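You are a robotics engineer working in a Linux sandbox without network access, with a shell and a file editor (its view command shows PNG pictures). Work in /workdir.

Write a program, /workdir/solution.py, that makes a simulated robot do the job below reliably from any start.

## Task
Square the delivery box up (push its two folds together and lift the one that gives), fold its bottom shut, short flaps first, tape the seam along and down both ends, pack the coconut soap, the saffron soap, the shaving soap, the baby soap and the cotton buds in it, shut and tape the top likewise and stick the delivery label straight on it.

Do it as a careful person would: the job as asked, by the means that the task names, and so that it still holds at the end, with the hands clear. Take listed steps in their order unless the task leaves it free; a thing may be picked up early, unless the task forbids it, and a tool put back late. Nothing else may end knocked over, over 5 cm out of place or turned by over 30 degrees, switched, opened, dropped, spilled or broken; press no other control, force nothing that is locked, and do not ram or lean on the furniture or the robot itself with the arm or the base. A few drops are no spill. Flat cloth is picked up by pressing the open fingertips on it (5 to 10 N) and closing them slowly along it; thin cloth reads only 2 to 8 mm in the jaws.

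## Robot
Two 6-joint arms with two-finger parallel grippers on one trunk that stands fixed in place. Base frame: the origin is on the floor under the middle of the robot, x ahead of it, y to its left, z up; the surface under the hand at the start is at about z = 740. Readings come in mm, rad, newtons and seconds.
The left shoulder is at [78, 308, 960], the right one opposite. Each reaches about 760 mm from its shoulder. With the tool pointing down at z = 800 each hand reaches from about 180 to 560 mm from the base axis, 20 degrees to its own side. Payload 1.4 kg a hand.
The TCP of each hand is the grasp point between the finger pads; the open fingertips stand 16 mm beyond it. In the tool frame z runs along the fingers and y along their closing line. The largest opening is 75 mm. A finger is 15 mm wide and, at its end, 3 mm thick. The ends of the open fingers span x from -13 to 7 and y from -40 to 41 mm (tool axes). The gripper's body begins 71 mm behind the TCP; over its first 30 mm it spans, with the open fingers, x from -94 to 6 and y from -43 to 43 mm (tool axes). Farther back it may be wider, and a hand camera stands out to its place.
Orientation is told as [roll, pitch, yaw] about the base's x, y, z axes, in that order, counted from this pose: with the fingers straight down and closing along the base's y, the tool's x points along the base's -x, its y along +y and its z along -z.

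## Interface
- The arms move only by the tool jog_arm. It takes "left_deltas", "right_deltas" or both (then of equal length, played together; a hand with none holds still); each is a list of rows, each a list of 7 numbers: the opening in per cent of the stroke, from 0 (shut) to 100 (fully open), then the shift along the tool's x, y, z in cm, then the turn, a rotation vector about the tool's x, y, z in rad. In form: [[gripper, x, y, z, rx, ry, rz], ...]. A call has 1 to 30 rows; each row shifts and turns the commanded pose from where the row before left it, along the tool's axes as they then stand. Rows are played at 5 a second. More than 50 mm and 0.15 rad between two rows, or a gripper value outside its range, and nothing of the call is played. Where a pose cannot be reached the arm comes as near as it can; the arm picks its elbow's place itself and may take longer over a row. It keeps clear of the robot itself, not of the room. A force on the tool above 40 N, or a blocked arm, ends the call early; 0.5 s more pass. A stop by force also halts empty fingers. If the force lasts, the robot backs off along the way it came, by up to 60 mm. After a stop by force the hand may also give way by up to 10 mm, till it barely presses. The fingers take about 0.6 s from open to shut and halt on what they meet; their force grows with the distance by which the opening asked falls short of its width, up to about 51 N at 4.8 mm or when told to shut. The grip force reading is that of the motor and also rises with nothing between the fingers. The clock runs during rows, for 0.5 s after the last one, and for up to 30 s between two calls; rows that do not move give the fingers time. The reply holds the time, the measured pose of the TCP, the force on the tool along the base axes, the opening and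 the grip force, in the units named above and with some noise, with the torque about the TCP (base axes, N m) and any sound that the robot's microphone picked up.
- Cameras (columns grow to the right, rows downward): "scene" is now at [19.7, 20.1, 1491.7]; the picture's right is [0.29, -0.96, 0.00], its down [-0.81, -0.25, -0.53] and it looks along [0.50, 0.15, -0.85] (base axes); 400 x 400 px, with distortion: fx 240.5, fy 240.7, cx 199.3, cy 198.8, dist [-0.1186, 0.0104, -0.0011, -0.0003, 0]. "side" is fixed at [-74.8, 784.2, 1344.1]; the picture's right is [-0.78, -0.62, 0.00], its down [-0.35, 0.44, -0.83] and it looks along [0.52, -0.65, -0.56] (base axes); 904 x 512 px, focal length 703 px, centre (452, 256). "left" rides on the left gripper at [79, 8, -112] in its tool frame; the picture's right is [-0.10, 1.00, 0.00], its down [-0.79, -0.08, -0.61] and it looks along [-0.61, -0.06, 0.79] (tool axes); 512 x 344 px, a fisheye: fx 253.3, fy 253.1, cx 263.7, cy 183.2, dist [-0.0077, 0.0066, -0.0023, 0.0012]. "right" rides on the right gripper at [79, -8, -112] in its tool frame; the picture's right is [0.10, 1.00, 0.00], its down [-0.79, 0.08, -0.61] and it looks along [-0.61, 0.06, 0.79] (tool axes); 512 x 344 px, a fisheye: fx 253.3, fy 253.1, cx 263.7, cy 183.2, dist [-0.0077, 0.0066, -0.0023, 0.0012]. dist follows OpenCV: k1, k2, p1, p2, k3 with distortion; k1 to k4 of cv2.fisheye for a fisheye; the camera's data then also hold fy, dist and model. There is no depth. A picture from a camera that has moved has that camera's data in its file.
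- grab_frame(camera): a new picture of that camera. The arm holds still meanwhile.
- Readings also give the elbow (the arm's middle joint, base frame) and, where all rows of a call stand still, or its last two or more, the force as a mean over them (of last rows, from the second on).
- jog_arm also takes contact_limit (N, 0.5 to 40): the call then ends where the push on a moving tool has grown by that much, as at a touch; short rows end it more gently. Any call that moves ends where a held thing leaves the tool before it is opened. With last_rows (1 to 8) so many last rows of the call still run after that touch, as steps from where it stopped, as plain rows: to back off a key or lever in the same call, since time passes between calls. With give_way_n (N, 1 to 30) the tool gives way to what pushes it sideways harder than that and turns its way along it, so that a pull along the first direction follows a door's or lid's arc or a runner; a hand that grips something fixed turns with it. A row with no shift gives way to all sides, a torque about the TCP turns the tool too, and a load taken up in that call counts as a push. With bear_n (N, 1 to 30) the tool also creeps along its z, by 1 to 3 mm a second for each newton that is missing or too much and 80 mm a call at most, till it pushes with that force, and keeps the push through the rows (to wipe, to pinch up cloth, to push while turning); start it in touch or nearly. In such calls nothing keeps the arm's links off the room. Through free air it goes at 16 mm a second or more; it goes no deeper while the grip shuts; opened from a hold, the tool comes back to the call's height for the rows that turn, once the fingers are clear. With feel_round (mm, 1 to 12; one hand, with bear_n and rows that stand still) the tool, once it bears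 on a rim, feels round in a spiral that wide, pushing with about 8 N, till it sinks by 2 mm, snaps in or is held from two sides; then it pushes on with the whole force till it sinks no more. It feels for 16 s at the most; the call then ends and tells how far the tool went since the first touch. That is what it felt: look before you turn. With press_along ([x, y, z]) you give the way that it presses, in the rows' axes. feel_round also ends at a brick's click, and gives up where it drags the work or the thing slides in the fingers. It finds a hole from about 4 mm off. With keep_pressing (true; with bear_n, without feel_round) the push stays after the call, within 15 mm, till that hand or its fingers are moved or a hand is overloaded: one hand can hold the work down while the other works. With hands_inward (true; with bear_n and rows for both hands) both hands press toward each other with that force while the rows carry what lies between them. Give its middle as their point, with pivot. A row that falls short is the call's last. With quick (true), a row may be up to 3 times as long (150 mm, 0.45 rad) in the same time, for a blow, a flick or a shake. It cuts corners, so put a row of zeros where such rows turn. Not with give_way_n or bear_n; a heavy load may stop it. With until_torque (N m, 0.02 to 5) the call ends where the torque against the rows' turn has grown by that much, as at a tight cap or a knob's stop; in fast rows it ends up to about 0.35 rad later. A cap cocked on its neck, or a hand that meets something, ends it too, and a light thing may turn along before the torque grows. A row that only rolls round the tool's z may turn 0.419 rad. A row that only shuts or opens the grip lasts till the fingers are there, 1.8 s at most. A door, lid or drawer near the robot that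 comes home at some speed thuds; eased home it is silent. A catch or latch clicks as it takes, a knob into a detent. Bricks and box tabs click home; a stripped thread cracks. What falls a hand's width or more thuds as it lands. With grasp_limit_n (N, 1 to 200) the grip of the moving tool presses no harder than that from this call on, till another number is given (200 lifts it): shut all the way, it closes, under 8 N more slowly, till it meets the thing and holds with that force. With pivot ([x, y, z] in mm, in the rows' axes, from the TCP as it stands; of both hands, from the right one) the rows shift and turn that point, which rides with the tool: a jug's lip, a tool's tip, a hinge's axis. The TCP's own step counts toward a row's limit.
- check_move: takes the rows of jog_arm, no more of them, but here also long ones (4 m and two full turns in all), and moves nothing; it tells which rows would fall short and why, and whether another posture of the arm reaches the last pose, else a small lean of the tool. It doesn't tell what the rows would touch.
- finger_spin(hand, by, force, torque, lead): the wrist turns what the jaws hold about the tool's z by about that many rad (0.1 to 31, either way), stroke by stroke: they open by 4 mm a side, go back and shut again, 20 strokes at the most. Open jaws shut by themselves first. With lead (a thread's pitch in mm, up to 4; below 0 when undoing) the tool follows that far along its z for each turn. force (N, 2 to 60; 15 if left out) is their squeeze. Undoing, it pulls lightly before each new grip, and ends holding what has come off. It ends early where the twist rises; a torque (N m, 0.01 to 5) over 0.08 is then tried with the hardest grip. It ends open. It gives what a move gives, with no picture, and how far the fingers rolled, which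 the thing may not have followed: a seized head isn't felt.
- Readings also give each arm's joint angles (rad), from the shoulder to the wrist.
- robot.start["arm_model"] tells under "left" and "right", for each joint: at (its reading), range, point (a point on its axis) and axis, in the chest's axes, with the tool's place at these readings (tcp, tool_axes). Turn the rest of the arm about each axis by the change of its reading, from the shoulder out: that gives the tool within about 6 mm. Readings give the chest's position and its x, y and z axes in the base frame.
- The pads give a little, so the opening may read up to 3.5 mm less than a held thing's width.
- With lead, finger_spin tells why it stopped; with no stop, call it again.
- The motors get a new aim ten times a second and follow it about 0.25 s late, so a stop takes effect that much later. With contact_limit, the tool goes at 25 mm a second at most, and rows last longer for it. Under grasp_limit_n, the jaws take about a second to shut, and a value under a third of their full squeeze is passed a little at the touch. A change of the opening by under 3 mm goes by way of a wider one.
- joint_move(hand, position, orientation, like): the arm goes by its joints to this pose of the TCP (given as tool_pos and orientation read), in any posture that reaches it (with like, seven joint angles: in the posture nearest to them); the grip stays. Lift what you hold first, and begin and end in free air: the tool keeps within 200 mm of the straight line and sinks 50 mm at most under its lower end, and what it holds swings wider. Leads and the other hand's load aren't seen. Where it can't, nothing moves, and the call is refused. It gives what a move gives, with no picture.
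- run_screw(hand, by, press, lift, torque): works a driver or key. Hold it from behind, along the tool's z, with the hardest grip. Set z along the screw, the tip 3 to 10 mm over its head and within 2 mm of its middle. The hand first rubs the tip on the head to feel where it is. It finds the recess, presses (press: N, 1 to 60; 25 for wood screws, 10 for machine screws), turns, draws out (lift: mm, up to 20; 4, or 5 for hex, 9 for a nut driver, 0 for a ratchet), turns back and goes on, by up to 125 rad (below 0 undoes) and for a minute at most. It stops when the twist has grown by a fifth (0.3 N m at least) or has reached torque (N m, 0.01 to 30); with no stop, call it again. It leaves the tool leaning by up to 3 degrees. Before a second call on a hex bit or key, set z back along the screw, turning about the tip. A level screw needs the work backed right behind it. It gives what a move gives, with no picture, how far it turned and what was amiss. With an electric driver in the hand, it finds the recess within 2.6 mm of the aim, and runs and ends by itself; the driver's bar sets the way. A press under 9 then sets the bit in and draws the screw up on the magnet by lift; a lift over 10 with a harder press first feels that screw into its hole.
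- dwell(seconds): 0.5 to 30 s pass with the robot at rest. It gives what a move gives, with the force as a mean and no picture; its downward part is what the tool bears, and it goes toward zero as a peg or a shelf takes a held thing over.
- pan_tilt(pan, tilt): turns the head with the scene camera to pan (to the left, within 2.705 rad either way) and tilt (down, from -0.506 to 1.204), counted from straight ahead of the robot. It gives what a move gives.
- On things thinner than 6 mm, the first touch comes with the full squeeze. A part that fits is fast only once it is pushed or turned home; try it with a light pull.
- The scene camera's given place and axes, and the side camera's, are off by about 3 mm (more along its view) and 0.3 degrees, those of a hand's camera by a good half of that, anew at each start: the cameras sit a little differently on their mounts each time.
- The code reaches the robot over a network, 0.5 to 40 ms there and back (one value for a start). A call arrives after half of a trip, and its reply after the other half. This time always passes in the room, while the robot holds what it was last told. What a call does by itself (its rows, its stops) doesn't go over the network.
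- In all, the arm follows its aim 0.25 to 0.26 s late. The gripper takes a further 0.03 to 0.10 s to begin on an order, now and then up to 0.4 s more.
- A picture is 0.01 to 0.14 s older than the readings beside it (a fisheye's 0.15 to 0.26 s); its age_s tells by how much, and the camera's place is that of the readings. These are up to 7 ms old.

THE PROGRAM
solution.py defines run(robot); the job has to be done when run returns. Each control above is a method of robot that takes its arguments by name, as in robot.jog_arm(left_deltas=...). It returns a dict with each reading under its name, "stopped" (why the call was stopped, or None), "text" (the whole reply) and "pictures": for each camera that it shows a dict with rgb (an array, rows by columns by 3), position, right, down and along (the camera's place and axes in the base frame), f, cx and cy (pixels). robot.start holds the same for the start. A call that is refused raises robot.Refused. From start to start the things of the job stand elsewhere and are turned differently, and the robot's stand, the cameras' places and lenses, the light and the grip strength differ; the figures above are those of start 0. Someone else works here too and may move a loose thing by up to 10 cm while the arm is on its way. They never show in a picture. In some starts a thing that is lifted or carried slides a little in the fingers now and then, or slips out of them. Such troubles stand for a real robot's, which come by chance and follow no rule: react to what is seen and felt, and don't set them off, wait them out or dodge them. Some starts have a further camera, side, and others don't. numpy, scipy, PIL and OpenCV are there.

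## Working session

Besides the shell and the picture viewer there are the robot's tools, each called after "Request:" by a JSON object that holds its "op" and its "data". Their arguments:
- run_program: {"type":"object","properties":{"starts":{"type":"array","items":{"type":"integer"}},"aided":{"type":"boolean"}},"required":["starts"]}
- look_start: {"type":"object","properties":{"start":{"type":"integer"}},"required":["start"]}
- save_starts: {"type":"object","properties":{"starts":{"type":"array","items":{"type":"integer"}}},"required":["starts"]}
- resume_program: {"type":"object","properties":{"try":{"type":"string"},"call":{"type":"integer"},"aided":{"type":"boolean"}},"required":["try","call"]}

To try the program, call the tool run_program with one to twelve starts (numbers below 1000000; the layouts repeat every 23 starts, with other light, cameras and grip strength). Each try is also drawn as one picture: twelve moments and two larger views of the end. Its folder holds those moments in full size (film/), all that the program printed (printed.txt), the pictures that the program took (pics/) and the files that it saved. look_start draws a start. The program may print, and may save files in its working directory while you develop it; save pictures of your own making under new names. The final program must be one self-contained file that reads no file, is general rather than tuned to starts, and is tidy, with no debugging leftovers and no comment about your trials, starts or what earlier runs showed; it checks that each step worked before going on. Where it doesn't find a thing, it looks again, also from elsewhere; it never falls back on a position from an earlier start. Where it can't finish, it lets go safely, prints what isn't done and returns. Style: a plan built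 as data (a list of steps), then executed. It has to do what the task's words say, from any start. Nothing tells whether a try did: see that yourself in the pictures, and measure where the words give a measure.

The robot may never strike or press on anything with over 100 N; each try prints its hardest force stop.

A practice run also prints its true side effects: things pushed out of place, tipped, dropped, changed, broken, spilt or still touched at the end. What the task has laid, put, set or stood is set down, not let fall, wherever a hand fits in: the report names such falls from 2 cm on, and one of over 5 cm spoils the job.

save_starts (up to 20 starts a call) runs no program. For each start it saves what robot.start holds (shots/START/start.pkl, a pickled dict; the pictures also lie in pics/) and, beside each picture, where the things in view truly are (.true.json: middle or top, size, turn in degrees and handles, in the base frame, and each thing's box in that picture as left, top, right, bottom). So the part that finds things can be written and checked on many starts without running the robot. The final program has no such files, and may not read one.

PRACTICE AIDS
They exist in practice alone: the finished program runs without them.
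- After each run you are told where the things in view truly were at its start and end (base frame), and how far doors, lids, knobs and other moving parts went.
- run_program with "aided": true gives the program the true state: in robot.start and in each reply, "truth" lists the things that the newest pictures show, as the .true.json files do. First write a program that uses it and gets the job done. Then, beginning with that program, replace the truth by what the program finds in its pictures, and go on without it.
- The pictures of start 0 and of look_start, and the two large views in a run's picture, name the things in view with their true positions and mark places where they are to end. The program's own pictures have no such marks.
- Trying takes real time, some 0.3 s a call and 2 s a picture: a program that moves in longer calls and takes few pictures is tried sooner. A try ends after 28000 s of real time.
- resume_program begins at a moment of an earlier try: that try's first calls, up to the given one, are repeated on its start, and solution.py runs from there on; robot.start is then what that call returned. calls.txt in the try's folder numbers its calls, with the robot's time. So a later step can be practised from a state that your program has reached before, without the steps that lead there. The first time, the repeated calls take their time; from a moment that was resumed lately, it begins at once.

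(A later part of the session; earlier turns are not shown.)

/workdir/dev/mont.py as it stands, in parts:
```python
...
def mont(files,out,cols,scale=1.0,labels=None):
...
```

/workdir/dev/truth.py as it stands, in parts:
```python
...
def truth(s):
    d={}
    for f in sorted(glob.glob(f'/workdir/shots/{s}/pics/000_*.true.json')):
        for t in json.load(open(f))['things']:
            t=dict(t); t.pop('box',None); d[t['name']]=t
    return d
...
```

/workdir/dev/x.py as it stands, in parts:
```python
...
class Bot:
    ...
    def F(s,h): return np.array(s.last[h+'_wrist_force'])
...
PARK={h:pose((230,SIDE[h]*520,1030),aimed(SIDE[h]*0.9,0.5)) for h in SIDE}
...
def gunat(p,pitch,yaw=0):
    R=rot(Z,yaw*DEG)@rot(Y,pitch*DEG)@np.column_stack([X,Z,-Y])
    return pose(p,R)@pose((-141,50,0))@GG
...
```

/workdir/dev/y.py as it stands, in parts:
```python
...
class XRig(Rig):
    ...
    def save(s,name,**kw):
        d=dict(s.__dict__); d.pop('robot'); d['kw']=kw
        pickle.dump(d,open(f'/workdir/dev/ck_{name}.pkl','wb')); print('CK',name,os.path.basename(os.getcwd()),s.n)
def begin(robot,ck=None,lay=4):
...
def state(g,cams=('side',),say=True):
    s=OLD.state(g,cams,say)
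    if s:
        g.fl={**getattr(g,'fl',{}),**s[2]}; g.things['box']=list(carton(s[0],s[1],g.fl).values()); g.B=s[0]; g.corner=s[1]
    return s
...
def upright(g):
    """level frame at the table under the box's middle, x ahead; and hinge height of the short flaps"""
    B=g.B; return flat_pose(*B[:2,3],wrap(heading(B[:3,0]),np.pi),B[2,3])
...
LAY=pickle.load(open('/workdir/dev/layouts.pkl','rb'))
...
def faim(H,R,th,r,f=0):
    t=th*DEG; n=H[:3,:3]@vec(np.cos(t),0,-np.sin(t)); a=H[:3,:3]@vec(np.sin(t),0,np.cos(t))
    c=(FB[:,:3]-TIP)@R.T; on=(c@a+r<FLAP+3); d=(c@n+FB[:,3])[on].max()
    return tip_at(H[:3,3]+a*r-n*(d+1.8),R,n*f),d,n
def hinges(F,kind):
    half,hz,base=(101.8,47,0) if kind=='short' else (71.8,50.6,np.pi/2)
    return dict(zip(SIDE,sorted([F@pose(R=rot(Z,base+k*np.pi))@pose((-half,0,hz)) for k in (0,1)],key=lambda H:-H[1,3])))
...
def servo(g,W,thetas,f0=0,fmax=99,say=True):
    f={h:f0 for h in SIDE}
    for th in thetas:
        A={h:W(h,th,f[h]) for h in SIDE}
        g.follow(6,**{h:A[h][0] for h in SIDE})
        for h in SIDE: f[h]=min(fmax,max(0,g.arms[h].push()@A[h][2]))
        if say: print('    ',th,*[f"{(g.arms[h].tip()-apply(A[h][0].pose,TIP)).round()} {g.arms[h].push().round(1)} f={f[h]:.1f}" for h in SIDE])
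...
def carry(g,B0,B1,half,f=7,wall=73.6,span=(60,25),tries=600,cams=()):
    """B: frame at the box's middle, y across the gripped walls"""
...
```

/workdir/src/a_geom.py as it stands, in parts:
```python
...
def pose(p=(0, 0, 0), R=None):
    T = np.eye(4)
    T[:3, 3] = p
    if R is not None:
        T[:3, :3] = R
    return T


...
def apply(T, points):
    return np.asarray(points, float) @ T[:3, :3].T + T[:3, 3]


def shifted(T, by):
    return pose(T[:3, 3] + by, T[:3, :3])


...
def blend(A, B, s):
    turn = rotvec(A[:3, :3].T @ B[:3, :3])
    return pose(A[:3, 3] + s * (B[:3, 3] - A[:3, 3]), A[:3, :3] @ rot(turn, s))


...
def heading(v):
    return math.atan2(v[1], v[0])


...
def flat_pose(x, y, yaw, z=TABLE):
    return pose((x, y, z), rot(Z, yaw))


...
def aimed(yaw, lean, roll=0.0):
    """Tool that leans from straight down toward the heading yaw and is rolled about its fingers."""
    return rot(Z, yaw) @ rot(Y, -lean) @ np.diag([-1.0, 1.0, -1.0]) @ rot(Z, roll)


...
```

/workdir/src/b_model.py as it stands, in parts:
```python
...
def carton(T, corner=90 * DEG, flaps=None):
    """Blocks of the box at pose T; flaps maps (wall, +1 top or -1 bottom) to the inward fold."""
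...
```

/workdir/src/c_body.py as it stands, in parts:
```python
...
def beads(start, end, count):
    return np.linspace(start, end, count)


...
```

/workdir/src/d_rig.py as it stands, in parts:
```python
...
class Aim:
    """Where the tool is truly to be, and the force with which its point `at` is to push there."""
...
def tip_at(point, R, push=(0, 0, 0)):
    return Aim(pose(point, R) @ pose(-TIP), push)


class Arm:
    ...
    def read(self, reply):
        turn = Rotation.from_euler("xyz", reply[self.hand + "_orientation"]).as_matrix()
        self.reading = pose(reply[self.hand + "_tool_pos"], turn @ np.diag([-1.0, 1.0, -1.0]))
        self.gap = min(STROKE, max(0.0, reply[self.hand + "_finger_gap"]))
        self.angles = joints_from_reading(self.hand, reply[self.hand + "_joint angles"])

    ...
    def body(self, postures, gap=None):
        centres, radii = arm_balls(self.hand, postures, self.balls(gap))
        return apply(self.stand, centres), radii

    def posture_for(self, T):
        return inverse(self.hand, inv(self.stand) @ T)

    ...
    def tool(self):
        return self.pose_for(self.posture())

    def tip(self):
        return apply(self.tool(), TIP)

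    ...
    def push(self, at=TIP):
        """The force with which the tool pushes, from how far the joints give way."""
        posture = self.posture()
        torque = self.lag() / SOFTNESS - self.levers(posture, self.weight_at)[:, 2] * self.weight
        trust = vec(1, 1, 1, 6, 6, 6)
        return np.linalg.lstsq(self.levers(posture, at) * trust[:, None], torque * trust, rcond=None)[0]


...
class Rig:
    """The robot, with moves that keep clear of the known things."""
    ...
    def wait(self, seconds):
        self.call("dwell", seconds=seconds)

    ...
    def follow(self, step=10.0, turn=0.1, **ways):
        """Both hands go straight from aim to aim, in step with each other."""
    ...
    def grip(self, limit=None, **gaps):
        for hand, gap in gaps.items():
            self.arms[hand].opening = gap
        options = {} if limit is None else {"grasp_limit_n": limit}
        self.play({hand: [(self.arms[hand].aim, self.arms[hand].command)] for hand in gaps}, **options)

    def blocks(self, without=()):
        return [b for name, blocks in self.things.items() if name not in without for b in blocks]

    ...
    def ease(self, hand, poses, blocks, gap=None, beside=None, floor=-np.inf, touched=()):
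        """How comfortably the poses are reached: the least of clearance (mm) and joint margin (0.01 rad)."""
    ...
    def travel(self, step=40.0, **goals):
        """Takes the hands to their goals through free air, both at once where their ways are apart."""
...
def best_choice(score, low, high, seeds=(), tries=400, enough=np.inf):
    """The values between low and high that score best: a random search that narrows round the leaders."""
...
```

Request:
{"op": "resume_program", "data": {"try": "028_start4", "call": 64, "aided": true}}

```text
start 4: the program ran to its end; ended at 150 s after 29 calls; force stops 0; side effects: none; picture: runs/029_start4/film.png
truly, at the start (base frame, mm): delivery box middle [410.0, 200.0, 742.0], turned -90.0 degrees; coconut soap middle [316.0, 441.0, 766.0], turned 145.0 degrees; delivery box inside top [365.0, 200.0, 813.0], turned -90.0 degrees; saffron soap middle [543.0, 493.0, 766.0], turned 148.0 degrees; shaving soap middle [514.0, 339.0, 760.0], turned 90.0 degrees; baby soap middle [582.0, 207.0, 764.0], turned 98.0 degrees; cotton buds middle [578.0, 395.0, 762.0], turned -89.0 degrees; delivery label middle [313.0, -135.0, 815.0], turned -90.0 degrees; delivery box back bottom flap middle [324.0, 60.0, 751.0], turned to 0.0 degrees (shut 90.0, open 0.0); label feeder middle [351.0, -135.0, 777.0], turned -90.0 degrees; delivery box back wall middle [410.0, 60.0, 751.0], turned to 178.0 degrees (shut 90.0, open 0.0); delivery box front bottom flap middle [324.0, 200.0, 742.0], turned to 0.0 degrees (shut 90.0, open 0.0); delivery box left bottom flap middle [328.0, 230.0, 748.0], turned to 0.0 degrees (shut 90.0, open 0.0); delivery box back top flap middle [496.0, 60.0, 751.0], turned to 0.0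 degrees (shut 90.0, open 0.0); delivery box left wall middle [410.0, 230.0, 748.0], turned to 2.0 degrees (shut 90.0, open 0.0); display hook middle [352.0, 542.0, 751.0], turned -87.0 degrees
truly, at the end (base frame, mm): delivery box middle [429.0, 140.0, 861.0], turned -155.0 degrees; coconut soap middle [316.0, 441.0, 766.0], turned 145.0 degrees; delivery box inside top [459.0, 75.0, 906.0], turned -155.0 degrees; saffron soap middle [543.0, 493.0, 766.0], turned 148.0 degrees; shaving soap middle [514.0, 339.0, 760.0], turned 90.0 degrees; baby soap middle [582.0, 207.0, 764.0], turned 98.0 degrees; cotton buds middle [578.0, 395.0, 762.0], turned -89.0 degrees; delivery label middle [313.0, -135.0, 815.0], turned -90.0 degrees; display hook middle [352.0, 542.0, 751.0], turned -87.0 degrees; pink face cloth middle [381.0, -421.0, 760.0], its own corners [[315.0, -353.0, 748.0], [306.0, -480.0, 744.0], [458.0, -497.0, 745.0], [459.0, -319.0, 743.0]], 33% lying open; display hook middle [352.0, 603.0, 751.0], turned -92.0 degrees; display hook middle [352.0, 659.0, 751.0], turned -88.0 degrees; red price ticket middle [465.0, 535.0, 755.0], turned -87.0 degrees; thumb nut middle [465.0, 605.0, 747.0], turned -90.0 degrees; purple bath sock middle [430.0, -674.0, 745.0], its own corners (two of the hem, then the upper outer ends) [[311.0, -576.0, 748.0], [400.0, -739.0, 746.0], [582.0, -737.0, 747.0], [579.0, -675.0, 750.0]], the middle of its top edge [414.0, -656.0, 745.0], 100% lying open; thumb nut middle [465.0, 660.0, 747.0], turned -90.0 degrees
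truly, parts that move: delivery box back bottom flap turns from 90 (shut) to 0 (open) degrees: 0 at the start, -3.9 to 0 on the way, -0.4 at the end; delivery box back wall turns from 90 (shut) to 0 (open) degrees: 178 at the start, 93.9 to 178 on the way, 122.1 at the end; delivery box front bottom flap turns from 90 (shut) to 0 (open) degrees: 0 at the start, -2.1 to 0.9 on the way, 0.9 at the end; delivery box left bottom flap turns from 90 (shut) to 0 (open) degrees: 0 at the start, 0 to 11.6 on the way, 1 at the end; delivery box back top flap turns from 90 (shut) to 0 (open) degrees: 0 at the start, 0 to 0.8 on the way, 0.7 at the end; delivery box left wall turns from 90 (shut) to 0 (open) degrees: 2 at the start, 2 to 86.1 on the way, 57.9 at the end; delivery box front top flap turns from 90 (shut) to 0 (open) degrees: -0.6 at the start, -1.9 to -0.1 on the way, -1.9 at the end; delivery box left top flap turns from 90 (shut) to 0 (open) degrees: 0 at the start, 0 to 1.4 on the way, 1.2 at the end
66 box [416.  65. 861.] x [-0.77  0.63  0.  ] z [ 0. -0.  1.] c 76.6 bb=0 fb=0 lb=-0 bt=0 ft=-0
short 14 [ 34. -18.  -0.  21. -86.  27.  40.  26.  27. -84.]
     15 [3. 2. 2.] [ 2.7 -3.  -2.2] f=4.4 [-4. -3. -4.] [-2.4  2.2 -1. ] f=3.4
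     30 [-4.  6. -3.] [ 3.1 -3.2 -2.6] f=5.1 [ 5. -8.  1.] [-2.7  3.3 -2.6] f=4.9
     45 [-8.  7. -6.] [ 3.3 -2.7 -2.8] f=5.0 [ -2.  -8. -11.] [-2.5  3.2 -2. ] f=4.2
     60 [ 0.  3. -6.] [ 0.8 -1.  -1.5] f=2.0 [-10.  -6. -14.] [-0.6  1.6 -1.4] f=1.9
     75 [-5.  5. -2.] [ 0.6 -0.6 -1.9] f=2.0 [-2. -8. -6.] [-0.2  1.4 -1.4] f=1.6
     90 [-8.  6. -1.] [ 0.6 -0.5 -2.4] f=2.4 [ 3. -9. -1.] [-0.3  1.4 -2.1] f=2.1
77 box [418.  53. 861.] x [-0.99 -0.17  0.  ] z [ 0. -0.  1.] c 26.2 bb=-2 fb=-1 lb=1 rb=4 lt=1 rt=1
     105 [-9.  8.  5.] [ 0.8  0.2 -7.2] f=6.8 [ 3. -8. 13.] [ 1.1  3.  -7.9] f=7.0
     120 [-6.  7. 20.] [ -0.1   1.5 -16.3] f=7.0 [ 10. -23. -36.] [ 0.7 -1.2  1.3] f=0.0
     135 [-1.  8. 33.] [ -0.4   2.4 -21.2] f=7.0 [ 0. -7. -8.] [-0.4  0.5  1.4] f=0.0
82 box [417.  50. 862.] x [-0.99 -0.13 -0.01] z [-0.01  0.02  1.  ] c 29.6 bb=-2 fb=-0 lb=1 rb=4 ft=-1 lt=1
     145 [10. -3. 39.] [  1.    2.  -20.3] f=7.0 [ 14. -14. -10.] [ 0.2 -0.3 -0.3] f=0.5
     155 [ 4.  9. 43.] [ -0.7   3.  -24.6] f=7.0 [11. -8. -4.] [-1.2  0.7  0.5] f=0.0
86 box [414.  51. 865.] x [-0.99 -0.1  -0.04] z [-0.04  0.05  1.  ] c 31.0 bb=-2 fb=-0 lb=2 rb=4 lt=1
90 box [421.  69. 861.] x [-0.91 -0.42 -0.  ] z [-0.  0.  1.] c 57.9 bb=-0 fb=1 lb=1 rb=3 bt=1
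CK short 029_start4 93
```

```bash
cd /workdir; head -8 runs/029_start4/printed.txt
```

```text
66 box [416.  65. 861.] x [-0.77  0.63  0.  ] z [ 0. -0.  1.] c 76.6 bb=0 fb=0 lb=-0 bt=0 ft=-0
short 14 [ 34. -18.  -0.  21. -86.  27.  40.  26.  27. -84.]
     15 [3. 2. 2.] [ 2.7 -3.  -2.2] f=4.4 [-4. -3. -4.] [-2.4  2.2 -1. ] f=3.4
     30 [-4.  6. -3.] [ 3.1 -3.2 -2.6] f=5.1 [ 5. -8.  1.] [-2.7  3.3 -2.6] f=4.9
     45 [-8.  7. -6.] [ 3.3 -2.7 -2.8] f=5.0 [ -2.  -8. -11.] [-2.5  3.2 -2. ] f=4.2
     60 [ 0.  3. -6.] [ 0.8 -1.  -1.5] f=2.0 [-10.  -6. -14.] [-0.6  1.6 -1.4] f=1.9
     75 [-5.  5. -2.] [ 0.6 -0.6 -1.9] f=2.0 [-2. -8. -6.] [-0.2  1.4 -1.4] f=1.6
     90 [-8.  6. -1.] [ 0.6 -0.5 -2.4] f=2.4 [ 3. -9. -1.] [-0.3  1.4 -2.1] f=2.1
```

```bash
cd /workdir
cat >> dev/y.py <<'E'
def pinch_carry(g,F0,F1):
    fixed=g.blocks(['box']); res=[]
    for h in SIDE:
        for k,(half,hz) in enumerate(((101.8,47),(71.8,50.6))*2):
            for flip in (90,-90):
                G=lambda p:pose(R=rot(Z,k*np.pi/2))@pose((-half,p[0],hz+58),rot(X,p[1]*DEG)@aimed(0,0,flip*DEG))
                def score(p,floor): return g.ease(h,[shifted(blend(F0,F1,u),Z*z)@G(p) for u,z in((0,35),(1,35),(.5,12))],fixed,50,floor=floor)
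                s,v=best_choice(score,(-25,-60),(25,60),tries=40); res.append((s,h,G(v),k,v))
    s,h,G,k,v=max(res,key=lambda r:r[0]); print('pinch',round(s),h,k,v)
    g.arms[h].opening=50; g.travel(**{h:shifted(F0@G,Z*35)}); g.follow(**{h:F0@G}); g.grip(**{h:0})
    g.follow(12,0.07,**{h:[shifted(blend(F0,F1,u),Z*14)@G for u in np.linspace(0,1,10)]+[F1@G]}); g.grip(**{h:40}); g.follow(**{h:shifted(F1@G,Z*35)})
    g.things['box']=list(carton(F1).values()); g.travel(**{h:PARK[h]})
def plan_open(g,F,kind,top,gap=50):
    Hs=hinges(F,kind); fixed=g.blocks(['box'])
    def W(h,th,f=0,r=52): return faim(Hs[h],Hs[h][:3,:3]@rot(Y,-np.interp(th,(0,90,top+1),(60,45,36))*DEG)@aimed(0,0),th,r,f)
    print('open',[round(g.ease(h,[W(h,t)[0]],fixed,gap)) for h in SIDE for t in (-20,45,90,top)])
    return W
E
cat > solution.py <<'E'
import sys; sys.path.insert(0,'/workdir/dev')
from y import *
def run(robot):
    g=begin(robot,'up')
    cams=('side','scene'); state(g,cams); F=upright(g)
    pinch_carry(g,F,flat_pose(390,80,90*DEG,861)); state(g,cams); g.save('yaw')
    if abs(g.corner/DEG-90)>7: return
    g.grip(left=50,right=50)
    W=plan_open(g,upright(g),'short',140)
    g.travel(**{h:W(h,-22)[0] for h in SIDE})
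    def back(*th): g.follow(8,**{h:[W(h,t)[0] for t in th] for h in SIDE}); state(g,cams)
    servo(g,W,[0],say=False); servo(g,W,(15,30,45,60,75,90),4,7); state(g,cams)
    if min(g.fl['left',1],g.fl['right',1])<60*DEG: return
    servo(g,W,(105,120,135),4,7); state(g,cams);servo(g,W,(145,155),4,7); state(g,cams); g.wait(10); back(120,90,60,30)
    g.travel(**PARK); state(g,cams)
    pinch_carry(g,flat_pose(*g.B[:2,3],heading(g.B[:3,0])%np.pi,861),flat_pose(410,80,0,861)); state(g,cams); g.save('short')
    W=plan_open(g,upright(g),'long',90)
    g.travel(**{h:W(h,-22)[0] for h in SIDE})
    servo(g,W,[0],say=False); servo(g,W,(10,20,),4,12); state(g,cams);  servo(g,W,(30,),8,12); state(g,cams)
    if min(g.fl['front',1],g.fl['back',1])<20*DEG: return
    servo(g,W,(45,60,75,90),8,12); state(g,cams); g.save('held')
    g.wait(20); state(g,cams); back(60,30)
E
python3 - <<'E'
import sys; sys.path.insert(0,'/workdir/dev')
from y import *
g=Rig(Fake)
for xc,yc in ((390,80),(390,0),(480,0),(480,80)):
    for z in (861,794): plan_open(g,flat_pose(xc,yc,np.pi/2,z),'short',140);plan_open(g,flat_pose(xc,yc,0,z),'long',90)
E
```

```text
open [21, 55, 70, 77, 58, 78, 76, 74]
open [36, 64, 77, 77, 63, 77, 75, 75]
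open [24, 63, 77, 64, 58, 77, 74, 64]
open [42, 64, 78, 78, 63, 76, 72, 72]
open [50, 69, 79, 77, 50, 69, 79, 77]
open [52, 72, 78, 78, 52, 72, 78, 78]
open [50, 69, 77, 64, 50, 69, 77, 64]
open [52, 72, 76, 76, 52, 72, 76, 76]
open [47, 62, 66, 66, 47, 62, 66, 66]
open [51, 68, 63, 63, 51, 68, 63, 63]
open [50, 66, 68, 64, 50, 66, 68, 64]
open [51, 69, 67, 67, 51, 69, 67, 67]
open [8, 38, 51, 57, 55, 60, 49, 45]
open [22, 47, 56, 56, 58, 50, 36, 36]
open [30, 62, 69, 64, 55, 68, 63, 60]
open [44, 63, 69, 69, 58, 66, 58, 58]
```

Request:
{"op": "resume_program", "data": {"try": "017_start4", "call": 56, "aided": true}}

```text
start 4: the program crashed; ended at 118 s after 13 calls; force stops 0; side effects: none; picture: runs/030_start4/film.png
truly, at the start (base frame, mm): delivery box middle [410.0, 200.0, 742.0], turned -90.0 degrees; coconut soap middle [316.0, 441.0, 766.0], turned 145.0 degrees; delivery box inside top [365.0, 200.0, 813.0], turned -90.0 degrees; saffron soap middle [543.0, 493.0, 766.0], turned 148.0 degrees; shaving soap middle [514.0, 339.0, 760.0], turned 90.0 degrees; baby soap middle [582.0, 207.0, 764.0], turned 98.0 degrees; cotton buds middle [578.0, 395.0, 762.0], turned -89.0 degrees; delivery label middle [313.0, -135.0, 815.0], turned -90.0 degrees; delivery box back bottom flap middle [324.0, 60.0, 751.0], turned to 0.0 degrees (shut 90.0, open 0.0); label feeder middle [351.0, -135.0, 777.0], turned -90.0 degrees; delivery box back wall middle [410.0, 60.0, 751.0], turned to 178.0 degrees (shut 90.0, open 0.0); delivery box front bottom flap middle [324.0, 200.0, 742.0], turned to 0.0 degrees (shut 90.0, open 0.0); delivery box left bottom flap middle [328.0, 230.0, 748.0], turned to 0.0 degrees (shut 90.0, open 0.0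); delivery box back top flap middle [496.0, 60.0, 751.0], turned to 0.0 degrees (shut 90.0, open 0.0); delivery box left wall middle [410.0, 230.0, 748.0], turned to 2.0 degrees (shut 90.0, open 0.0); display hook middle [352.0, 542.0, 751.0], turned -87.0 degrees
truly, at the end (base frame, mm): delivery box middle [316.0, 82.0, 861.0], turned -88.0 degrees; coconut soap middle [316.0, 441.0, 766.0], turned 145.0 degrees; delivery box inside top [388.0, 84.0, 906.0], turned -88.0 degrees; saffron soap middle [543.0, 493.0, 766.0], turned 148.0 degrees; shaving soap middle [514.0, 339.0, 760.0], turned 90.0 degrees; baby soap middle [582.0, 207.0, 764.0], turned 98.0 degrees; cotton buds middle [578.0, 395.0, 762.0], turned -89.0 degrees; delivery label middle [313.0, -135.0, 815.0], turned -90.0 degrees; display hook middle [352.0, 542.0, 751.0], turned -87.0 degrees; pink face cloth middle [381.0, -421.0, 760.0], its own corners [[315.0, -353.0, 748.0], [306.0, -480.0, 744.0], [458.0, -497.0, 745.0], [459.0, -319.0, 743.0]], 33% lying open; display hook middle [352.0, 603.0, 751.0], turned -92.0 degrees; display hook middle [352.0, 659.0, 751.0], turned -88.0 degrees; red price ticket middle [465.0, 535.0, 755.0], turned -87.0 degrees; thumb nut middle [465.0, 605.0, 747.0], turned -90.0 degrees; delivery box left bottom flap middle [385.0, 184.0, 944.0], turned to -0.0 degrees (shut 90.0, open 0.0); purple bath sock middle [430.0, -674.0, 745.0], its own corners (two of the hem, then the upper outer ends) [[311.0, -576.0, 748.0], [400.0, -739.0, 746.0], [582.0, -737.0, 747.0], [579.0, -675.0, 750.0]], the middle of its top edge [414.0, -656.0, 745.0], 100% lying open
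truly, parts that move: delivery box back bottom flap turns from 90 (shut) to 0 (open) degrees: 0 at the start, 0 to 0 on the way, 0 at the end; delivery box back wall turns from 90 (shut) to 0 (open) degrees: 178 at the start, 92.2 to 178 on the way, 92.4 at the end; delivery box front bottom flap turns from 90 (shut) to 0 (open) degrees: 0 at the start, 0 to 0.1 on the way, 0.1 at the end; delivery box left bottom flap turns from 90 (shut) to 0 (open) degrees: 0 at the start, 0 to 0 on the way, -0 at the end; delivery box back top flap turns from 90 (shut) to 0 (open) degrees: 0 at the start, 0 to 0.8 on the way, 0.8 at the end; delivery box left wall turns from 90 (shut) to 0 (open) degrees: 2 at the start, 2 to 87.6 on the way, 87.6 at the end; delivery box right bottom flap turns from 90 (shut) to 0 (open) degrees: 0 at the start, -1.5 to 0.3 on the way, 0.3 at the end; delivery box right wall turns from 90 (shut) to 0 (open) degrees: 86.1 at the start, 86.1 to 87.8 on the way, 87.6 at the end
pinch 68 left 0 [-14.78 -52.36]
CK yaw 030_start4 68
open [-208, -135, -92, -80, 30, 43, 37, 20]
Traceback (most recent call last):
  File "solution.py", line 10, in run
    g.travel(**{h:W(h,-22)[0] for h in SIDE})
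    ~~~~~~~~^^^^^^^^^^^^^^^^^^^^^^^^^^^^^^^^^
  File "/workdir/src/d_rig.py", line 264, in travel
    raise Trouble(f"the {hand} hand cannot reach its goal")
d_rig.Trouble: the left hand cannot reach its goal
```

```bash
cd /workdir; head -16 runs/030_start4/printed.txt
```

```text
pinch 68 left 0 [-14.78 -52.36]
CK yaw 030_start4 68
open [-208, -135, -92, -80, 30, 43, 37, 20]
Traceback (most recent call last):
  File "solution.py", line 10, in run
    g.travel(**{h:W(h,-22)[0] for h in SIDE})
    ~~~~~~~~^^^^^^^^^^^^^^^^^^^^^^^^^^^^^^^^^
  File "/workdir/src/d_rig.py", line 264, in travel
    raise Trouble(f"the {hand} hand cannot reach its goal")
d_rig.Trouble: the left hand cannot reach its goal
```

```bash
cd /workdir; cat >> dev/y.py <<'E'
def state(g,cams=('side',),say=True):
    s=OLD.state(g,cams,say)
    if not s and 'delivery box' in g.truth:
        t=g.truth['delivery box']; B=flat_pose(*t['centre'][:2],t['yaw']*DEG,t['centre'][2])@pose((0,71.8,0))
        s=(B,g.corner,{(n.split()[2],1 if 'bottom' in n else -1):o['now']*DEG for n,o in g.truth.items() if n.endswith('flap')}); print('few',B[:3,3],t['yaw'],{k:v/DEG for k,v in s[2].items()})
    if s:
        g.fl={**getattr(g,'fl',{}),**s[2]}; g.things['box']=list(carton(s[0],s[1],g.fl).values()); g.B=s[0]; g.corner=s[1]
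    return s
E
python3 - <<'E'
s=open('solution.py').read()
s=s.replace("begin(robot,'up')","begin(robot,'yaw')").replace("""    pinch_carry(g,F,flat_pose(390,80,90*DEG,861)); state(g,cams); g.save('yaw')
""","")
open('solution.py','w').write(s)
E
```

```text
(no output)
```

Request:
{"op": "resume_program", "data": {"try": "030_start4", "call": 68, "aided": true}}

```text
start 4: the program crashed; ended at 178 s after 39 calls; force stops 0; side effects: none; picture: runs/031_start4/film.png
truly, at the start (base frame, mm): delivery box middle [410.0, 200.0, 742.0], turned -90.0 degrees; coconut soap middle [316.0, 441.0, 766.0], turned 145.0 degrees; delivery box inside top [365.0, 200.0, 813.0], turned -90.0 degrees; saffron soap middle [543.0, 493.0, 766.0], turned 148.0 degrees; shaving soap middle [514.0, 339.0, 760.0], turned 90.0 degrees; baby soap middle [582.0, 207.0, 764.0], turned 98.0 degrees; cotton buds middle [578.0, 395.0, 762.0], turned -89.0 degrees; delivery label middle [313.0, -135.0, 815.0], turned -90.0 degrees; delivery box back bottom flap middle [324.0, 60.0, 751.0], turned to 0.0 degrees (shut 90.0, open 0.0); label feeder middle [351.0, -135.0, 777.0], turned -90.0 degrees; delivery box back wall middle [410.0, 60.0, 751.0], turned to 178.0 degrees (shut 90.0, open 0.0); delivery box front bottom flap middle [324.0, 200.0, 742.0], turned to 0.0 degrees (shut 90.0, open 0.0); delivery box left bottom flap middle [328.0, 230.0, 748.0], turned to 0.0 degrees (shut 90.0, open 0.0); delivery box back top flap middle [496.0, 60.0, 751.0], turned to 0.0 degrees (shut 90.0, open 0.0); delivery box left wall middle [410.0, 230.0, 748.0], turned to 2.0 degrees (shut 90.0, open 0.0); display hook middle [352.0, 542.0, 751.0], turned -87.0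 degrees
truly, at the end (base frame, mm): delivery box middle [280.0, 97.0, 861.0], turned -94.0 degrees; coconut soap middle [316.0, 441.0, 766.0], turned 145.0 degrees; delivery box inside top [351.0, 91.0, 906.0], turned -94.0 degrees; saffron soap middle [543.0, 493.0, 766.0], turned 148.0 degrees; shaving soap middle [514.0, 339.0, 760.0], turned 90.0 degrees; baby soap middle [582.0, 207.0, 764.0], turned 98.0 degrees; cotton buds middle [578.0, 395.0, 762.0], turned -89.0 degrees; delivery label middle [313.0, -135.0, 815.0], turned -90.0 degrees; display hook middle [352.0, 542.0, 751.0], turned -87.0 degrees; pink face cloth middle [381.0, -421.0, 760.0], its own corners [[315.0, -353.0, 748.0], [306.0, -480.0, 744.0], [458.0, -497.0, 745.0], [459.0, -319.0, 743.0]], 33% lying open; display hook middle [352.0, 603.0, 751.0], turned -92.0 degrees; display hook middle [352.0, 659.0, 751.0], turned -88.0 degrees; red price ticket middle [465.0, 535.0, 755.0], turned -87.0 degrees; thumb nut middle [465.0, 605.0, 747.0], turned -90.0 degrees; purple bath sock middle [430.0, -674.0, 745.0], its own corners (two of the hem, then the upper outer ends) [[311.0, -576.0, 748.0], [400.0, -739.0, 746.0], [582.0, -737.0, 747.0], [579.0, -675.0, 750.0]], the middle of its top edge [414.0, -656.0, 745.0], 100% lying open; thumb nut middle [465.0, 660.0, 747.0], turned -90.0 degrees
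truly, parts that move: delivery box back bottom flap turns from 90 (shut) to 0 (open) degrees: 0 at the start, 0 to 0 on the way, 0 at the end; delivery box back wall turns from 90 (shut) to 0 (open) degrees: 178 at the start, 90.9 to 178 on the way, 91.3 at the end; delivery box front bottom flap turns from 90 (shut) to 0 (open) degrees: 0 at the start, -1.4 to 0.1 on the way, -1.4 at the end; delivery box left bottom flap turns from 90 (shut) to 0 (open) degrees: 0 at the start, 0 to 144.6 on the way, 87.1 at the end; delivery box back top flap turns from 90 (shut) to 0 (open) degrees: 0 at the start, 0 to 0.8 on the way, 0.8 at the end; delivery box left wall turns from 90 (shut) to 0 (open) degrees: 2 at the start, 2 to 89.1 on the way, 88.7 at the end; delivery box right bottom flap turns from 90 (shut) to 0 (open) degrees: 0 at the start, -1.5 to 142.2 on the way, 85.5 at the end; delivery box right wall turns from 90 (shut) to 0 (open) degrees: 86.1 at the start, 86.1 to 89.1 on the way, 88.7 at the end
few [387.76  84.51 861.  ] -88.0 {('left', 1): -0.0}
open [24, 57, 71, 78, 56, 75, 75, 73]
     15 [-2.  3. -2.] [ 0.6 -4.4 -1.7] f=4.7 [-3.  0.  2.] [-0.1  4.  -1.8] f=4.3
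     30 [-1.  4. -1.] [ 0.8 -5.4 -3.6] f=6.5 [-3. -1.  3.] [ 0.   4.2 -3.4] f=5.3
     45 [-1.  2. -1.] [ 0.6 -4.8 -5.2] f=7.0 [-3.  0.  4.] [ 0.2  4.2 -4.8] f=6.4
     60 [-2.  2. -1.] [ 0.4 -3.8 -6.6] f=7.0 [-3.  3.  1.] [ 0.   2.5 -5.4] f=6.0
     75 [-1.  2. -1.] [ 0.4 -2.2 -7.2] f=7.0 [-3.  2.  0.] [ 0.1  1.1 -5.6] f=5.7
     90 [-1.  6. -2.] [ 0.2 -1.3 -7.5] f=7.0 [-1. -1. -3.] [-0.2 -0.4 -4.9] f=4.9
81 box [387.  85. 861.] x [ 0.05 -1.    0.  ] z [-0.  0.  1.] c 89.0 bb=0 fb=0 lb=94 rb=95 rt=1
     105 [-0.  5.  3.] [ 0.6 -1.  -6.6] f=6.1 [ 2. -2.  1.] [-0.  -0.5 -4.7] f=4.7
     120 [-1. 13. -4.] [-0.1  0.9 -5.8] f=5.5 [ 0. -3. -1.] [-0.3 -1.7 -4.1] f=4.4
     135 [-1. 11. -1.] [ 0.1  1.5 -5.4] f=4.9 [-0. -4.  0.] [-0.  -2.2 -3.7] f=4.2
86 box [387.  85. 861.] x [ 0.05 -1.    0.  ] z [-0.  0.  1.] c 89.0 bb=0 fb=0 lb=144 rb=138 lt=0 rt=1
     145 [-1.  7.  4.] [ 0.5  1.1 -5.5] f=4.1 [ 0. -2.  4.] [ 0.1 -2.  -4. ] f=4.0
     155 [-1. 11.  4.] [ 0.6  0.5 -5.8] f=2.9 [ 1. -8.  3.] [ 0.2 -1.3 -4.1] f=3.0
90 box [387.  85. 861.] x [ 0.05 -1.    0.  ] z [0. 0. 1.] c 89.0 bb=0 fb=0 lb=145 rb=142 lt=0 rt=1
94 box [387.  84. 861.] x [ 0.05 -1.   -0.  ] z [-0. -0.  1.] c 89.0 bb=0 fb=0 lb=87 rb=86 lt=0
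few [386.7   85.76 861.  ] -87.0 {}
pinch 76 left 0 [ -9.93 -50.58]
few [351.63  91.99 861.  ] -94.0 {}
CK short 031_start4 107
open [33, 46, 33, 33, -198, -139, -103, -103]
Traceback (most recent call last):
  File "solution.py", line 17, in run
    g.travel(**{h:W(h,-22)[0] for h in SIDE})
    ~~~~~~~~^^^^^^^^^^^^^^^^^^^^^^^^^^^^^^^^^
  File "/workdir/src/d_rig.py", line 264, in travel
    raise Trouble(f"the {hand} hand cannot reach its goal")
d_rig.Trouble: the right hand cannot reach its goal
```

```bash
cd /workdir; head -16 runs/031_start4/printed.txt
```

```text
few [387.76  84.51 861.  ] -88.0 {('left', 1): -0.0}
open [24, 57, 71, 78, 56, 75, 75, 73]
     15 [-2.  3. -2.] [ 0.6 -4.4 -1.7] f=4.7 [-3.  0.  2.] [-0.1  4.  -1.8] f=4.3
     30 [-1.  4. -1.] [ 0.8 -5.4 -3.6] f=6.5 [-3. -1.  3.] [ 0.   4.2 -3.4] f=5.3
     45 [-1.  2. -1.] [ 0.6 -4.8 -5.2] f=7.0 [-3.  0.  4.] [ 0.2  4.2 -4.8] f=6.4
     60 [-2.  2. -1.] [ 0.4 -3.8 -6.6] f=7.0 [-3.  3.  1.] [ 0.   2.5 -5.4] f=6.0
     75 [-1.  2. -1.] [ 0.4 -2.2 -7.2] f=7.0 [-3.  2.  0.] [ 0.1  1.1 -5.6] f=5.7
     90 [-1.  6. -2.] [ 0.2 -1.3 -7.5] f=7.0 [-1. -1. -3.] [-0.2 -0.4 -4.9] f=4.9
81 box [387.  85. 861.] x [ 0.05 -1.    0.  ] z [-0.  0.  1.] c 89.0 bb=0 fb=0 lb=94 rb=95 rt=1
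     105 [-0.  5.  3.] [ 0.6 -1.  -6.6] f=6.1 [ 2. -2.  1.] [-0.  -0.5 -4.7] f=4.7
     120 [-1. 13. -4.] [-0.1  0.9 -5.8] f=5.5 [ 0. -3. -1.] [-0.3 -1.7 -4.1] f=4.4
     135 [-1. 11. -1.] [ 0.1  1.5 -5.4] f=4.9 [-0. -4.  0.] [-0.  -2.2 -3.7] f=4.2
86 box [387.  85. 861.] x [ 0.05 -1.    0.  ] z [-0.  0.  1.] c 89.0 bb=0 fb=0 lb=144 rb=138 lt=0 rt=1
     145 [-1.  7.  4.] [ 0.5  1.1 -5.5] f=4.1 [ 0. -2.  4.] [ 0.1 -2.  -4. ] f=4.0
     155 [-1. 11.  4.] [ 0.6  0.5 -5.8] f=2.9 [ 1. -8.  3.] [ 0.2 -1.3 -4.1] f=3.0
90 box [387.  85. 861.] x [ 0.05 -1.    0.  ] z [0. 0. 1.] c 89.0 bb=0 fb=0 lb=145 rb=142 lt=0 rt=1
```

```bash
cd /workdir
sed -i 's/def pinch_carry(g,F0,F1):/def pinch_carry(g,F0,F1,ks=(1,3)):/; s/            for flip in (90,-90):/            for flip in (90,-90)*(k in ks):/' dev/y.py
cat > solution.py <<'E'
import sys; sys.path.insert(0,'/workdir/dev')
from y import *
def run(robot):
    g=begin(robot,'short'); cams=('side','scene')
    pinch_carry(g,flat_pose(*g.B[:2,3],heading(g.B[:3,0])%np.pi,861),flat_pose(410,80,0,861)); state(g,cams); g.save('short0')
    g.grip(left=50,right=50)
    W=plan_open(g,upright(g),'long',90)
    g.travel(**{h:W(h,-22)[0] for h in SIDE})
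    def back(*th): g.follow(8,**{h:[W(h,t)[0] for t in th] for h in SIDE}); state(g,cams)
    servo(g,W,[0],say=False); servo(g,W,(10,20,),4,12); state(g,cams);  servo(g,W,(30,45),8,14); state(g,cams)
    servo(g,W,(60,75,90),8,14); state(g,cams); g.save('held')
    g.wait(20); state(g,cams); back(60,30)
E
```

```text
(no output)
```

Request:
{"op": "resume_program", "data": {"try": "031_start4", "call": 107, "aided": true}}

```text
start 4: the program ran to its end; ended at 237 s after 32 calls; force stops 0; side effects: none; picture: runs/032_start4/film.png
truly, at the start (base frame, mm): delivery box middle [410.0, 200.0, 742.0], turned -90.0 degrees; coconut soap middle [316.0, 441.0, 766.0], turned 145.0 degrees; delivery box inside top [365.0, 200.0, 813.0], turned -90.0 degrees; saffron soap middle [543.0, 493.0, 766.0], turned 148.0 degrees; shaving soap middle [514.0, 339.0, 760.0], turned 90.0 degrees; baby soap middle [582.0, 207.0, 764.0], turned 98.0 degrees; cotton buds middle [578.0, 395.0, 762.0], turned -89.0 degrees; delivery label middle [313.0, -135.0, 815.0], turned -90.0 degrees; delivery box back bottom flap middle [324.0, 60.0, 751.0], turned to 0.0 degrees (shut 90.0, open 0.0); label feeder middle [351.0, -135.0, 777.0], turned -90.0 degrees; delivery box back wall middle [410.0, 60.0, 751.0], turned to 178.0 degrees (shut 90.0, open 0.0); delivery box front bottom flap middle [324.0, 200.0, 742.0], turned to 0.0 degrees (shut 90.0, open 0.0); delivery box left bottom flap middle [328.0, 230.0, 748.0], turned to 0.0 degrees (shut 90.0, open 0.0); delivery box back top flap middle [496.0, 60.0, 751.0], turned to 0.0 degrees (shut 90.0, open 0.0); delivery box left wall middle [410.0, 230.0, 748.0], turned to 2.0 degrees (shut 90.0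, open 0.0); display hook middle [352.0, 542.0, 751.0], turned -87.0 degrees
truly, at the end (base frame, mm): delivery box middle [407.0, 152.0, 861.0], turned -180.0 degrees; coconut soap middle [316.0, 441.0, 766.0], turned 145.0 degrees; delivery box inside top [408.0, 80.0, 906.0], turned -180.0 degrees; saffron soap middle [543.0, 493.0, 766.0], turned 148.0 degrees; shaving soap middle [514.0, 339.0, 760.0], turned 90.0 degrees; baby soap middle [582.0, 207.0, 764.0], turned 98.0 degrees; cotton buds middle [578.0, 395.0, 762.0], turned -89.0 degrees; delivery label middle [313.0, -135.0, 815.0], turned -90.0 degrees; delivery box front bottom flap middle [407.0, 123.0, 934.0], turned to 53.2 degrees (shut 90.0, open 0.0); delivery box back bottom flap middle [407.0, 36.0, 934.0], turned to 53.2 degrees (shut 90.0, open 0.0); delivery box back wall middle [407.0, 8.0, 861.0], turned to 90.4 degrees (shut 90.0, open 0.0); delivery box right bottom flap middle [341.0, 79.0, 910.0], turned to 87.3 degrees (shut 90.0, open 0.0); delivery box left bottom flap middle [473.0, 80.0, 910.0], turned to 87.3 degrees (shut 90.0, open 0.0); delivery box left wall middle [509.0, 80.0, 861.0], turned to 89.6 degrees (shut 90.0, open 0.0); delivery box right wall middle [305.0, 79.0, 861.0], turned to 89.6 degrees (shut 90.0, open 0.0); delivery box front top flap middle [407.0, 151.0, 775.0], turned to 0.8 degrees (shut 90.0, open 0.0)
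truly, parts that move: delivery box back bottom flap turns from 90 (shut) to 0 (open) degrees: 0 at the start, -0.8 to 90.3 on the way, 53.2 at the end; delivery box back wall turns from 90 (shut) to 0 (open) degrees: 178 at the start, 90.4 to 178 on the way, 90.4 at the end; delivery box front bottom flap turns from 90 (shut) to 0 (open) degrees: 0 at the start, -1.4 to 90.3 on the way, 53.2 at the end; delivery box left bottom flap turns from 90 (shut) to 0 (open) degrees: 0 at the start, 0 to 144.6 on the way, 87.3 at the end; delivery box back top flap turns from 90 (shut) to 0 (open) degrees: 0 at the start, 0 to 0.8 on the way, 0.7 at the end; delivery box left wall turns from 90 (shut) to 0 (open) degrees: 2 at the start, 2 to 89.6 on the way, 89.6 at the end; delivery box right bottom flap turns from 90 (shut) to 0 (open) degrees: 0.3 at the start, 0.3 to 142.2 on the way, 87.3 at the end; delivery box right wall turns from 90 (shut) to 0 (open) degrees: 87.6 at the start, 87.6 to 89.6 on the way, 89.6 at the end
pinch 75 right 1 [ 22.98 -60.  ]
few [408.   79.2 861. ] -180.0 {}
CK short0 032_start4 117
open [32, 60, 71, 71, 60, 75, 72, 72]
     10 [ 1.  1. -2.] [ 0.  -3.3 -0.7] f=3.4 [-5. -2.  1.] [ 0.3  4.  -1.9] f=4.2
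     20 [ 1.  6. -1.] [ 0.4 -5.  -2.5] f=5.5 [-5. -5.  2.] [ 0.8  5.8 -3.6] f=6.7
124 box [406.  79. 861.] x [-1.   -0.01  0.  ] z [ 0. -0.  1.] c 88.3 bb=15 fb=13 lb=87 rb=86 ft=0
     30 [ 1.  1. -1.] [ 0.2 -6.8 -4.1] f=8.0 [-5.  0.  1.] [ 0.3  6.7 -4.6] f=8.1
     45 [ 1.  2. -0.] [ 0.2 -5.9 -6.2] f=8.5 [-4. -1.  3.] [ 0.6  6.8 -7.1] f=9.8
128 box [406.  79. 861.] x [-1. -0.  0.] z [ 0. -0.  1.] c 89.0 bb=42 fb=42 lb=87 rb=87 ft=0
     60 [1. 3. 2.] [ 0.3 -5.1 -8.5] f=9.9 [-4.  0.  3.] [ 0.3  4.5 -7.7] f=8.9
     75 [ 2.  1. -5.] [-0.4 -1.7 -8.1] f=8.2 [-3.  1. -4.] [-0.3  0.9 -7.4] f=7.4
     90 [2. 3. 1.] [ 0.1 -0.9 -9.2] f=9.2 [-1. -2.  2.] [ 0.1  0.5 -8.2] f=8.2
133 box [406.  79. 861.] x [-1. -0. -0.] z [-0. -0.  1.] c 89.0 bb=90 fb=90 lb=90 rb=90 ft=0 lt=0
CK held 032_start4 133
136 box [406.  79. 861.] x [-1. -0. -0.] z [-0. -0.  1.] c 89.0 bb=90 fb=90 lb=90 rb=90 ft=0 lt=0
139 box [407.  80. 861.] x [-1.   -0.01  0.  ] z [ 0. -0.  1.] c 89.6 bb=53 fb=53 lb=87 rb=87 ft=1 rt=1
```

```bash
cd /workdir
ls runs/00[7-9]*/pics runs/01[0-4]*/pics | grep -v json | tr '\n' ' ' | cut -c1-1500; ls view
```

```text
runs/007_start4/pics: 017_scene.png 021_side.png 022_scene.png  runs/008_start4/pics: 018_scene.png 026_side.png 027_scene.png  runs/009_start4/pics: 018_scene.png 025_side.png 027_side.png 029_side.png 031_side.png 033_side.png 036_side.png 038_side.png 040_side.png 042_side.png 044_side.png 047_side.png 049_side.png  runs/010_start4/pics: 018_scene.png 023_side.png 025_side.png 027_side.png 030_side.png 032_side.png 034_side.png 036_side.png 039_side.png 042_side.png 044_side.png 046_side.png 049_side.png  runs/011_start4/pics: 000_left.png 000_right.png 000_scene.png 000_side.png 015_side.png 016_scene.png 019_left.png 021_left.png 024_left.png 026_side.png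 028_left.png 032_side.png 035_side.png 037_side.png 039_side.png 042_side.png  runs/012_start4/pics: 017_scene.png 019_side.png 022_side.png 024_side.png 026_side.png 029_side.png 031_side.png 034_side.png 036_side.png 039_side.png  runs/013_start4/pics: 018_scene.png 022_side.png 024_side.png 026_side.png 029_side.png 031_side.png 033_side.png 036_side.png 038_side.png 041_side.png  runs/014_start4/pics: 033_side.png 034_side.png 036_side.png 037_scene.png 042_side.png 043_scene.png 045_side.png 046_scene.png 048_side.png 049_scene.png 051_side.png 052_scene.png 054_side.png 055_scene.png 057_side.png 058_scene.png 060_side.png 061_scene.png 063_side.png 064_scene.png 066_side.png 067_scene.png 069_side.png 070_scene.png 072_side.png 073_scene.png 075_side.png 076_scene.png 078_side.png 079_scene.png 081_side.png 082_s
a.jpg
b.jpg
```

```bash
cd /workdir; python3 - <<'E'
import sys; sys.path.insert(0,'dev')
from y import *
ims=[cv2.imread(f'runs/011_start4/pics/{n}.png') for n in ('019_left','024_left','028_left')]+[cv2.imread('runs/011_start4/pics/035_side.png')[30:374,250:762]]
mont(ims,'view/a.jpg',2,1.3)
E
```

```text
(no output)
```

View /workdir/view/a.jpg

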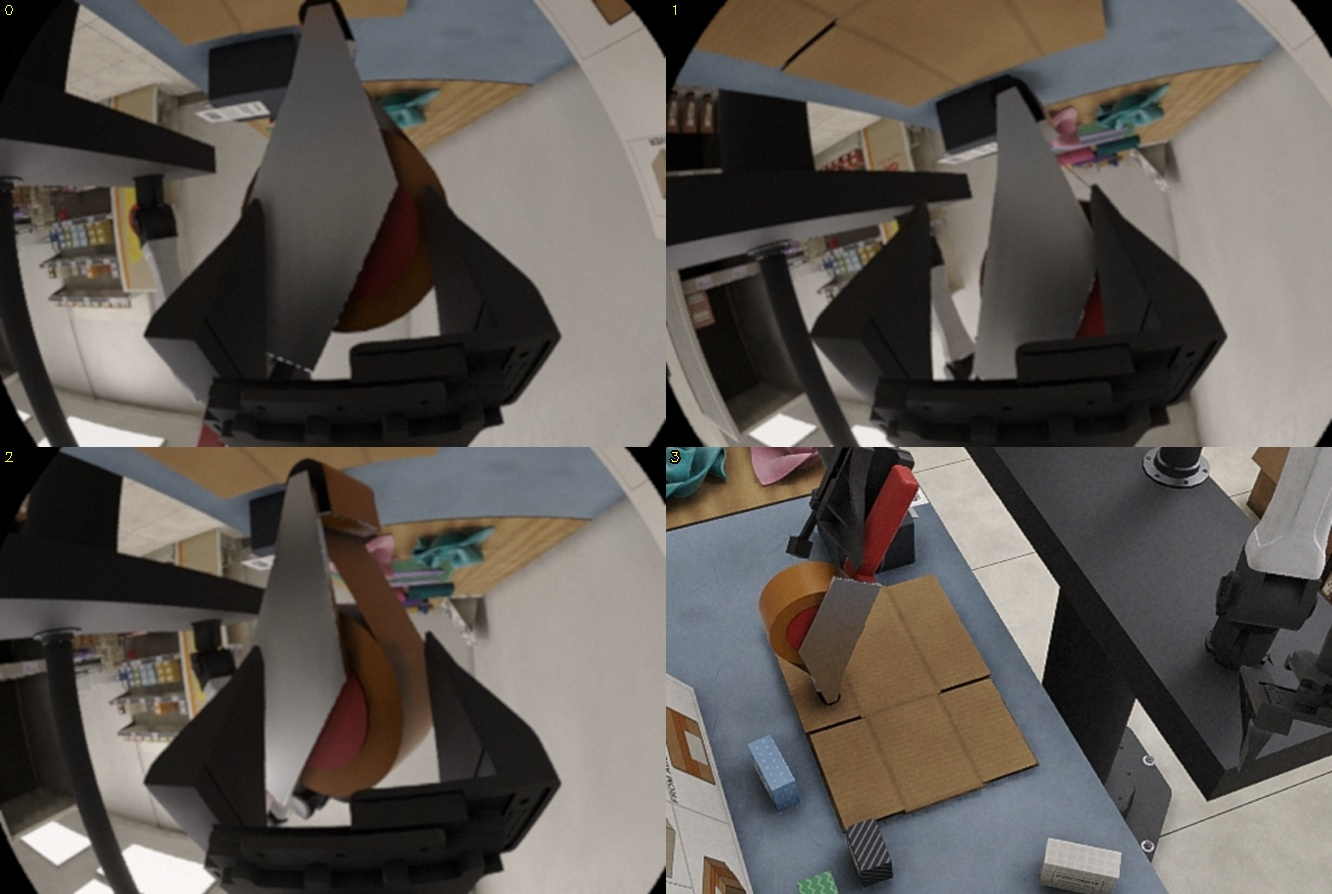

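```bash
cd /workdir; cat >> dev/y.py <<'E'
GG=OLD.GG; ROLLER=vec(141,-50,0)
GUNB=np.vstack([beads((-140,-17.5,0,17),(-35,-17.5,0,17),5),[(38+27*np.cos(a),8+27*np.sin(a),0,31) for a in np.arange(6)*np.pi/3],(100,-32,0,28),beads((134,-42,-14,17),(134,-42,14,17),3)])
RAT=apply(inv(GG),ROLLER)
def take_gun(g,lay=4):
    l=LAY[lay]; G=flat_pose(*l['gun'][:2],l['gun'][2]*DEG,769); T=G@GG@pose(R=rot(X,18*DEG)); a=g.arms['right']
    a.opening=45; g.travel(right=T@pose((0,0,-60))); g.follow(right=T); g.grip(right=0); print('gun gap',a.gap)
    a.carry(3.86,(81,-21,-3),np.c_[apply(inv(GG),GUNB[:,:3]),GUNB[:,3]]); g.things['stuff']=g.things['stuff'][:1]+g.things['stuff'][3:]
    g.follow(right=shifted(T,vec(-40,0,90))); g.gunT=T
def gaim(F,x,z,pitch,push=(0,0,0),y=0): return Aim(F@OLD.gunat((x,y,z),pitch),F[:3,:3]@vec(*push),RAT)
def tape_point(s,out=0):
    """s: way along the tape from the middle of the top (negative: far); gives roller centre, inward normal"""
    a=abs(s); r=12.5; e=-np.sign(s) or 1
    if a<=103.6: p,t=vec(a,52.4),0
    elif a<=123.6: p,t=vec(103.6,52.4),(a-103.6)/20*np.pi/2
    else: p,t=vec(103.6,52.4-(a-123.6)),np.pi/2
    n=vec(np.sin(t),np.cos(t)); p=p+n*(r+out)
    return e*p[0],p[1],-vec(e*n[0],0,n[1])
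def taim(F,s,pitch,f=0,out=0,pull=0):
    x,z,n=tape_point(s,out); return gaim(F,x,z,pitch,n*f+np.cross(Y,n)*pull)
def roller(g,F): a=g.arms['right']; print('    roller',apply(inv(F)@a.tool(),RAT).round(1),a.push(RAT).round(1),'left',apply(inv(F),g.arms['left'].tip()).round(1),g.arms['left'].push().round(1))
def plan_hold(g,F,ways,xr=(-80,-30)):
    r=g.arms['right']; bes=r.body(np.array([r.posture_for(w.pose)[0] for w in ways]),25); bes=(bes[0],np.tile(bes[1],len(ways))); fixed=g.blocks(['box'])
    H=lambda p,z=0,f=(0,0,0):tip_at(apply(F,(p[0],0,52.4+z+7*np.sin(p[2]*DEG))),F[:3,:3]@aimed(p[1]*DEG,p[2]*DEG),F[:3,:3]@vec(*f))
    s,v=best_choice(lambda p,fl:g.ease('left',[H(p),H(p,60)],fixed,60,bes,fl),(xr[0],-50,20),(xr[1],10,70),tries=120); print('hold',round(s),v.round())
    return lambda *a:H(v,*a)
E
cat > solution.py <<'E'
import sys; sys.path.insert(0,'/workdir/dev')
from y import *
def run(robot):
    g=begin(robot,'held'); cams=('side','scene'); F=upright(g)
    W=plan_open(g,F,'long',90); g.follow(8,**{h:[W(h,t)[0] for t in (60,30)] for h in SIDE}); state(g,cams); F=upright(g)
    g.travel(left=PARK['left']); take_gun(g)
    g.travel(right=taim(F,-170,90,0,25)); g.save('gunfar')
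    H=plan_hold(g,F,[taim(F,s,85) for s in (-170,-100,0)])
    g.arms['left'].opening=60; g.travel(left=H(60)); g.follow(5,left=[H(40,(0,0,-3)),H(0,(0,0,-18))]); state(g,cams); roller(g,F); g.save('hold',H=H(0,(0,0,-18)))
    for S in ((-170,),(-150,),(-124,),(-117,-110,-103),(-70,),(-10,)):
        g.follow(4,right=[taim(F,s,88,8) for s in S],left=[H(0,(-8*tape_point(s)[2][0],0,-18)) for s in S]); state(g,cams); roller(g,F)
    g.save('mid',H=H(0,(0,0,-18)))
E
```

```text
(no output)
```

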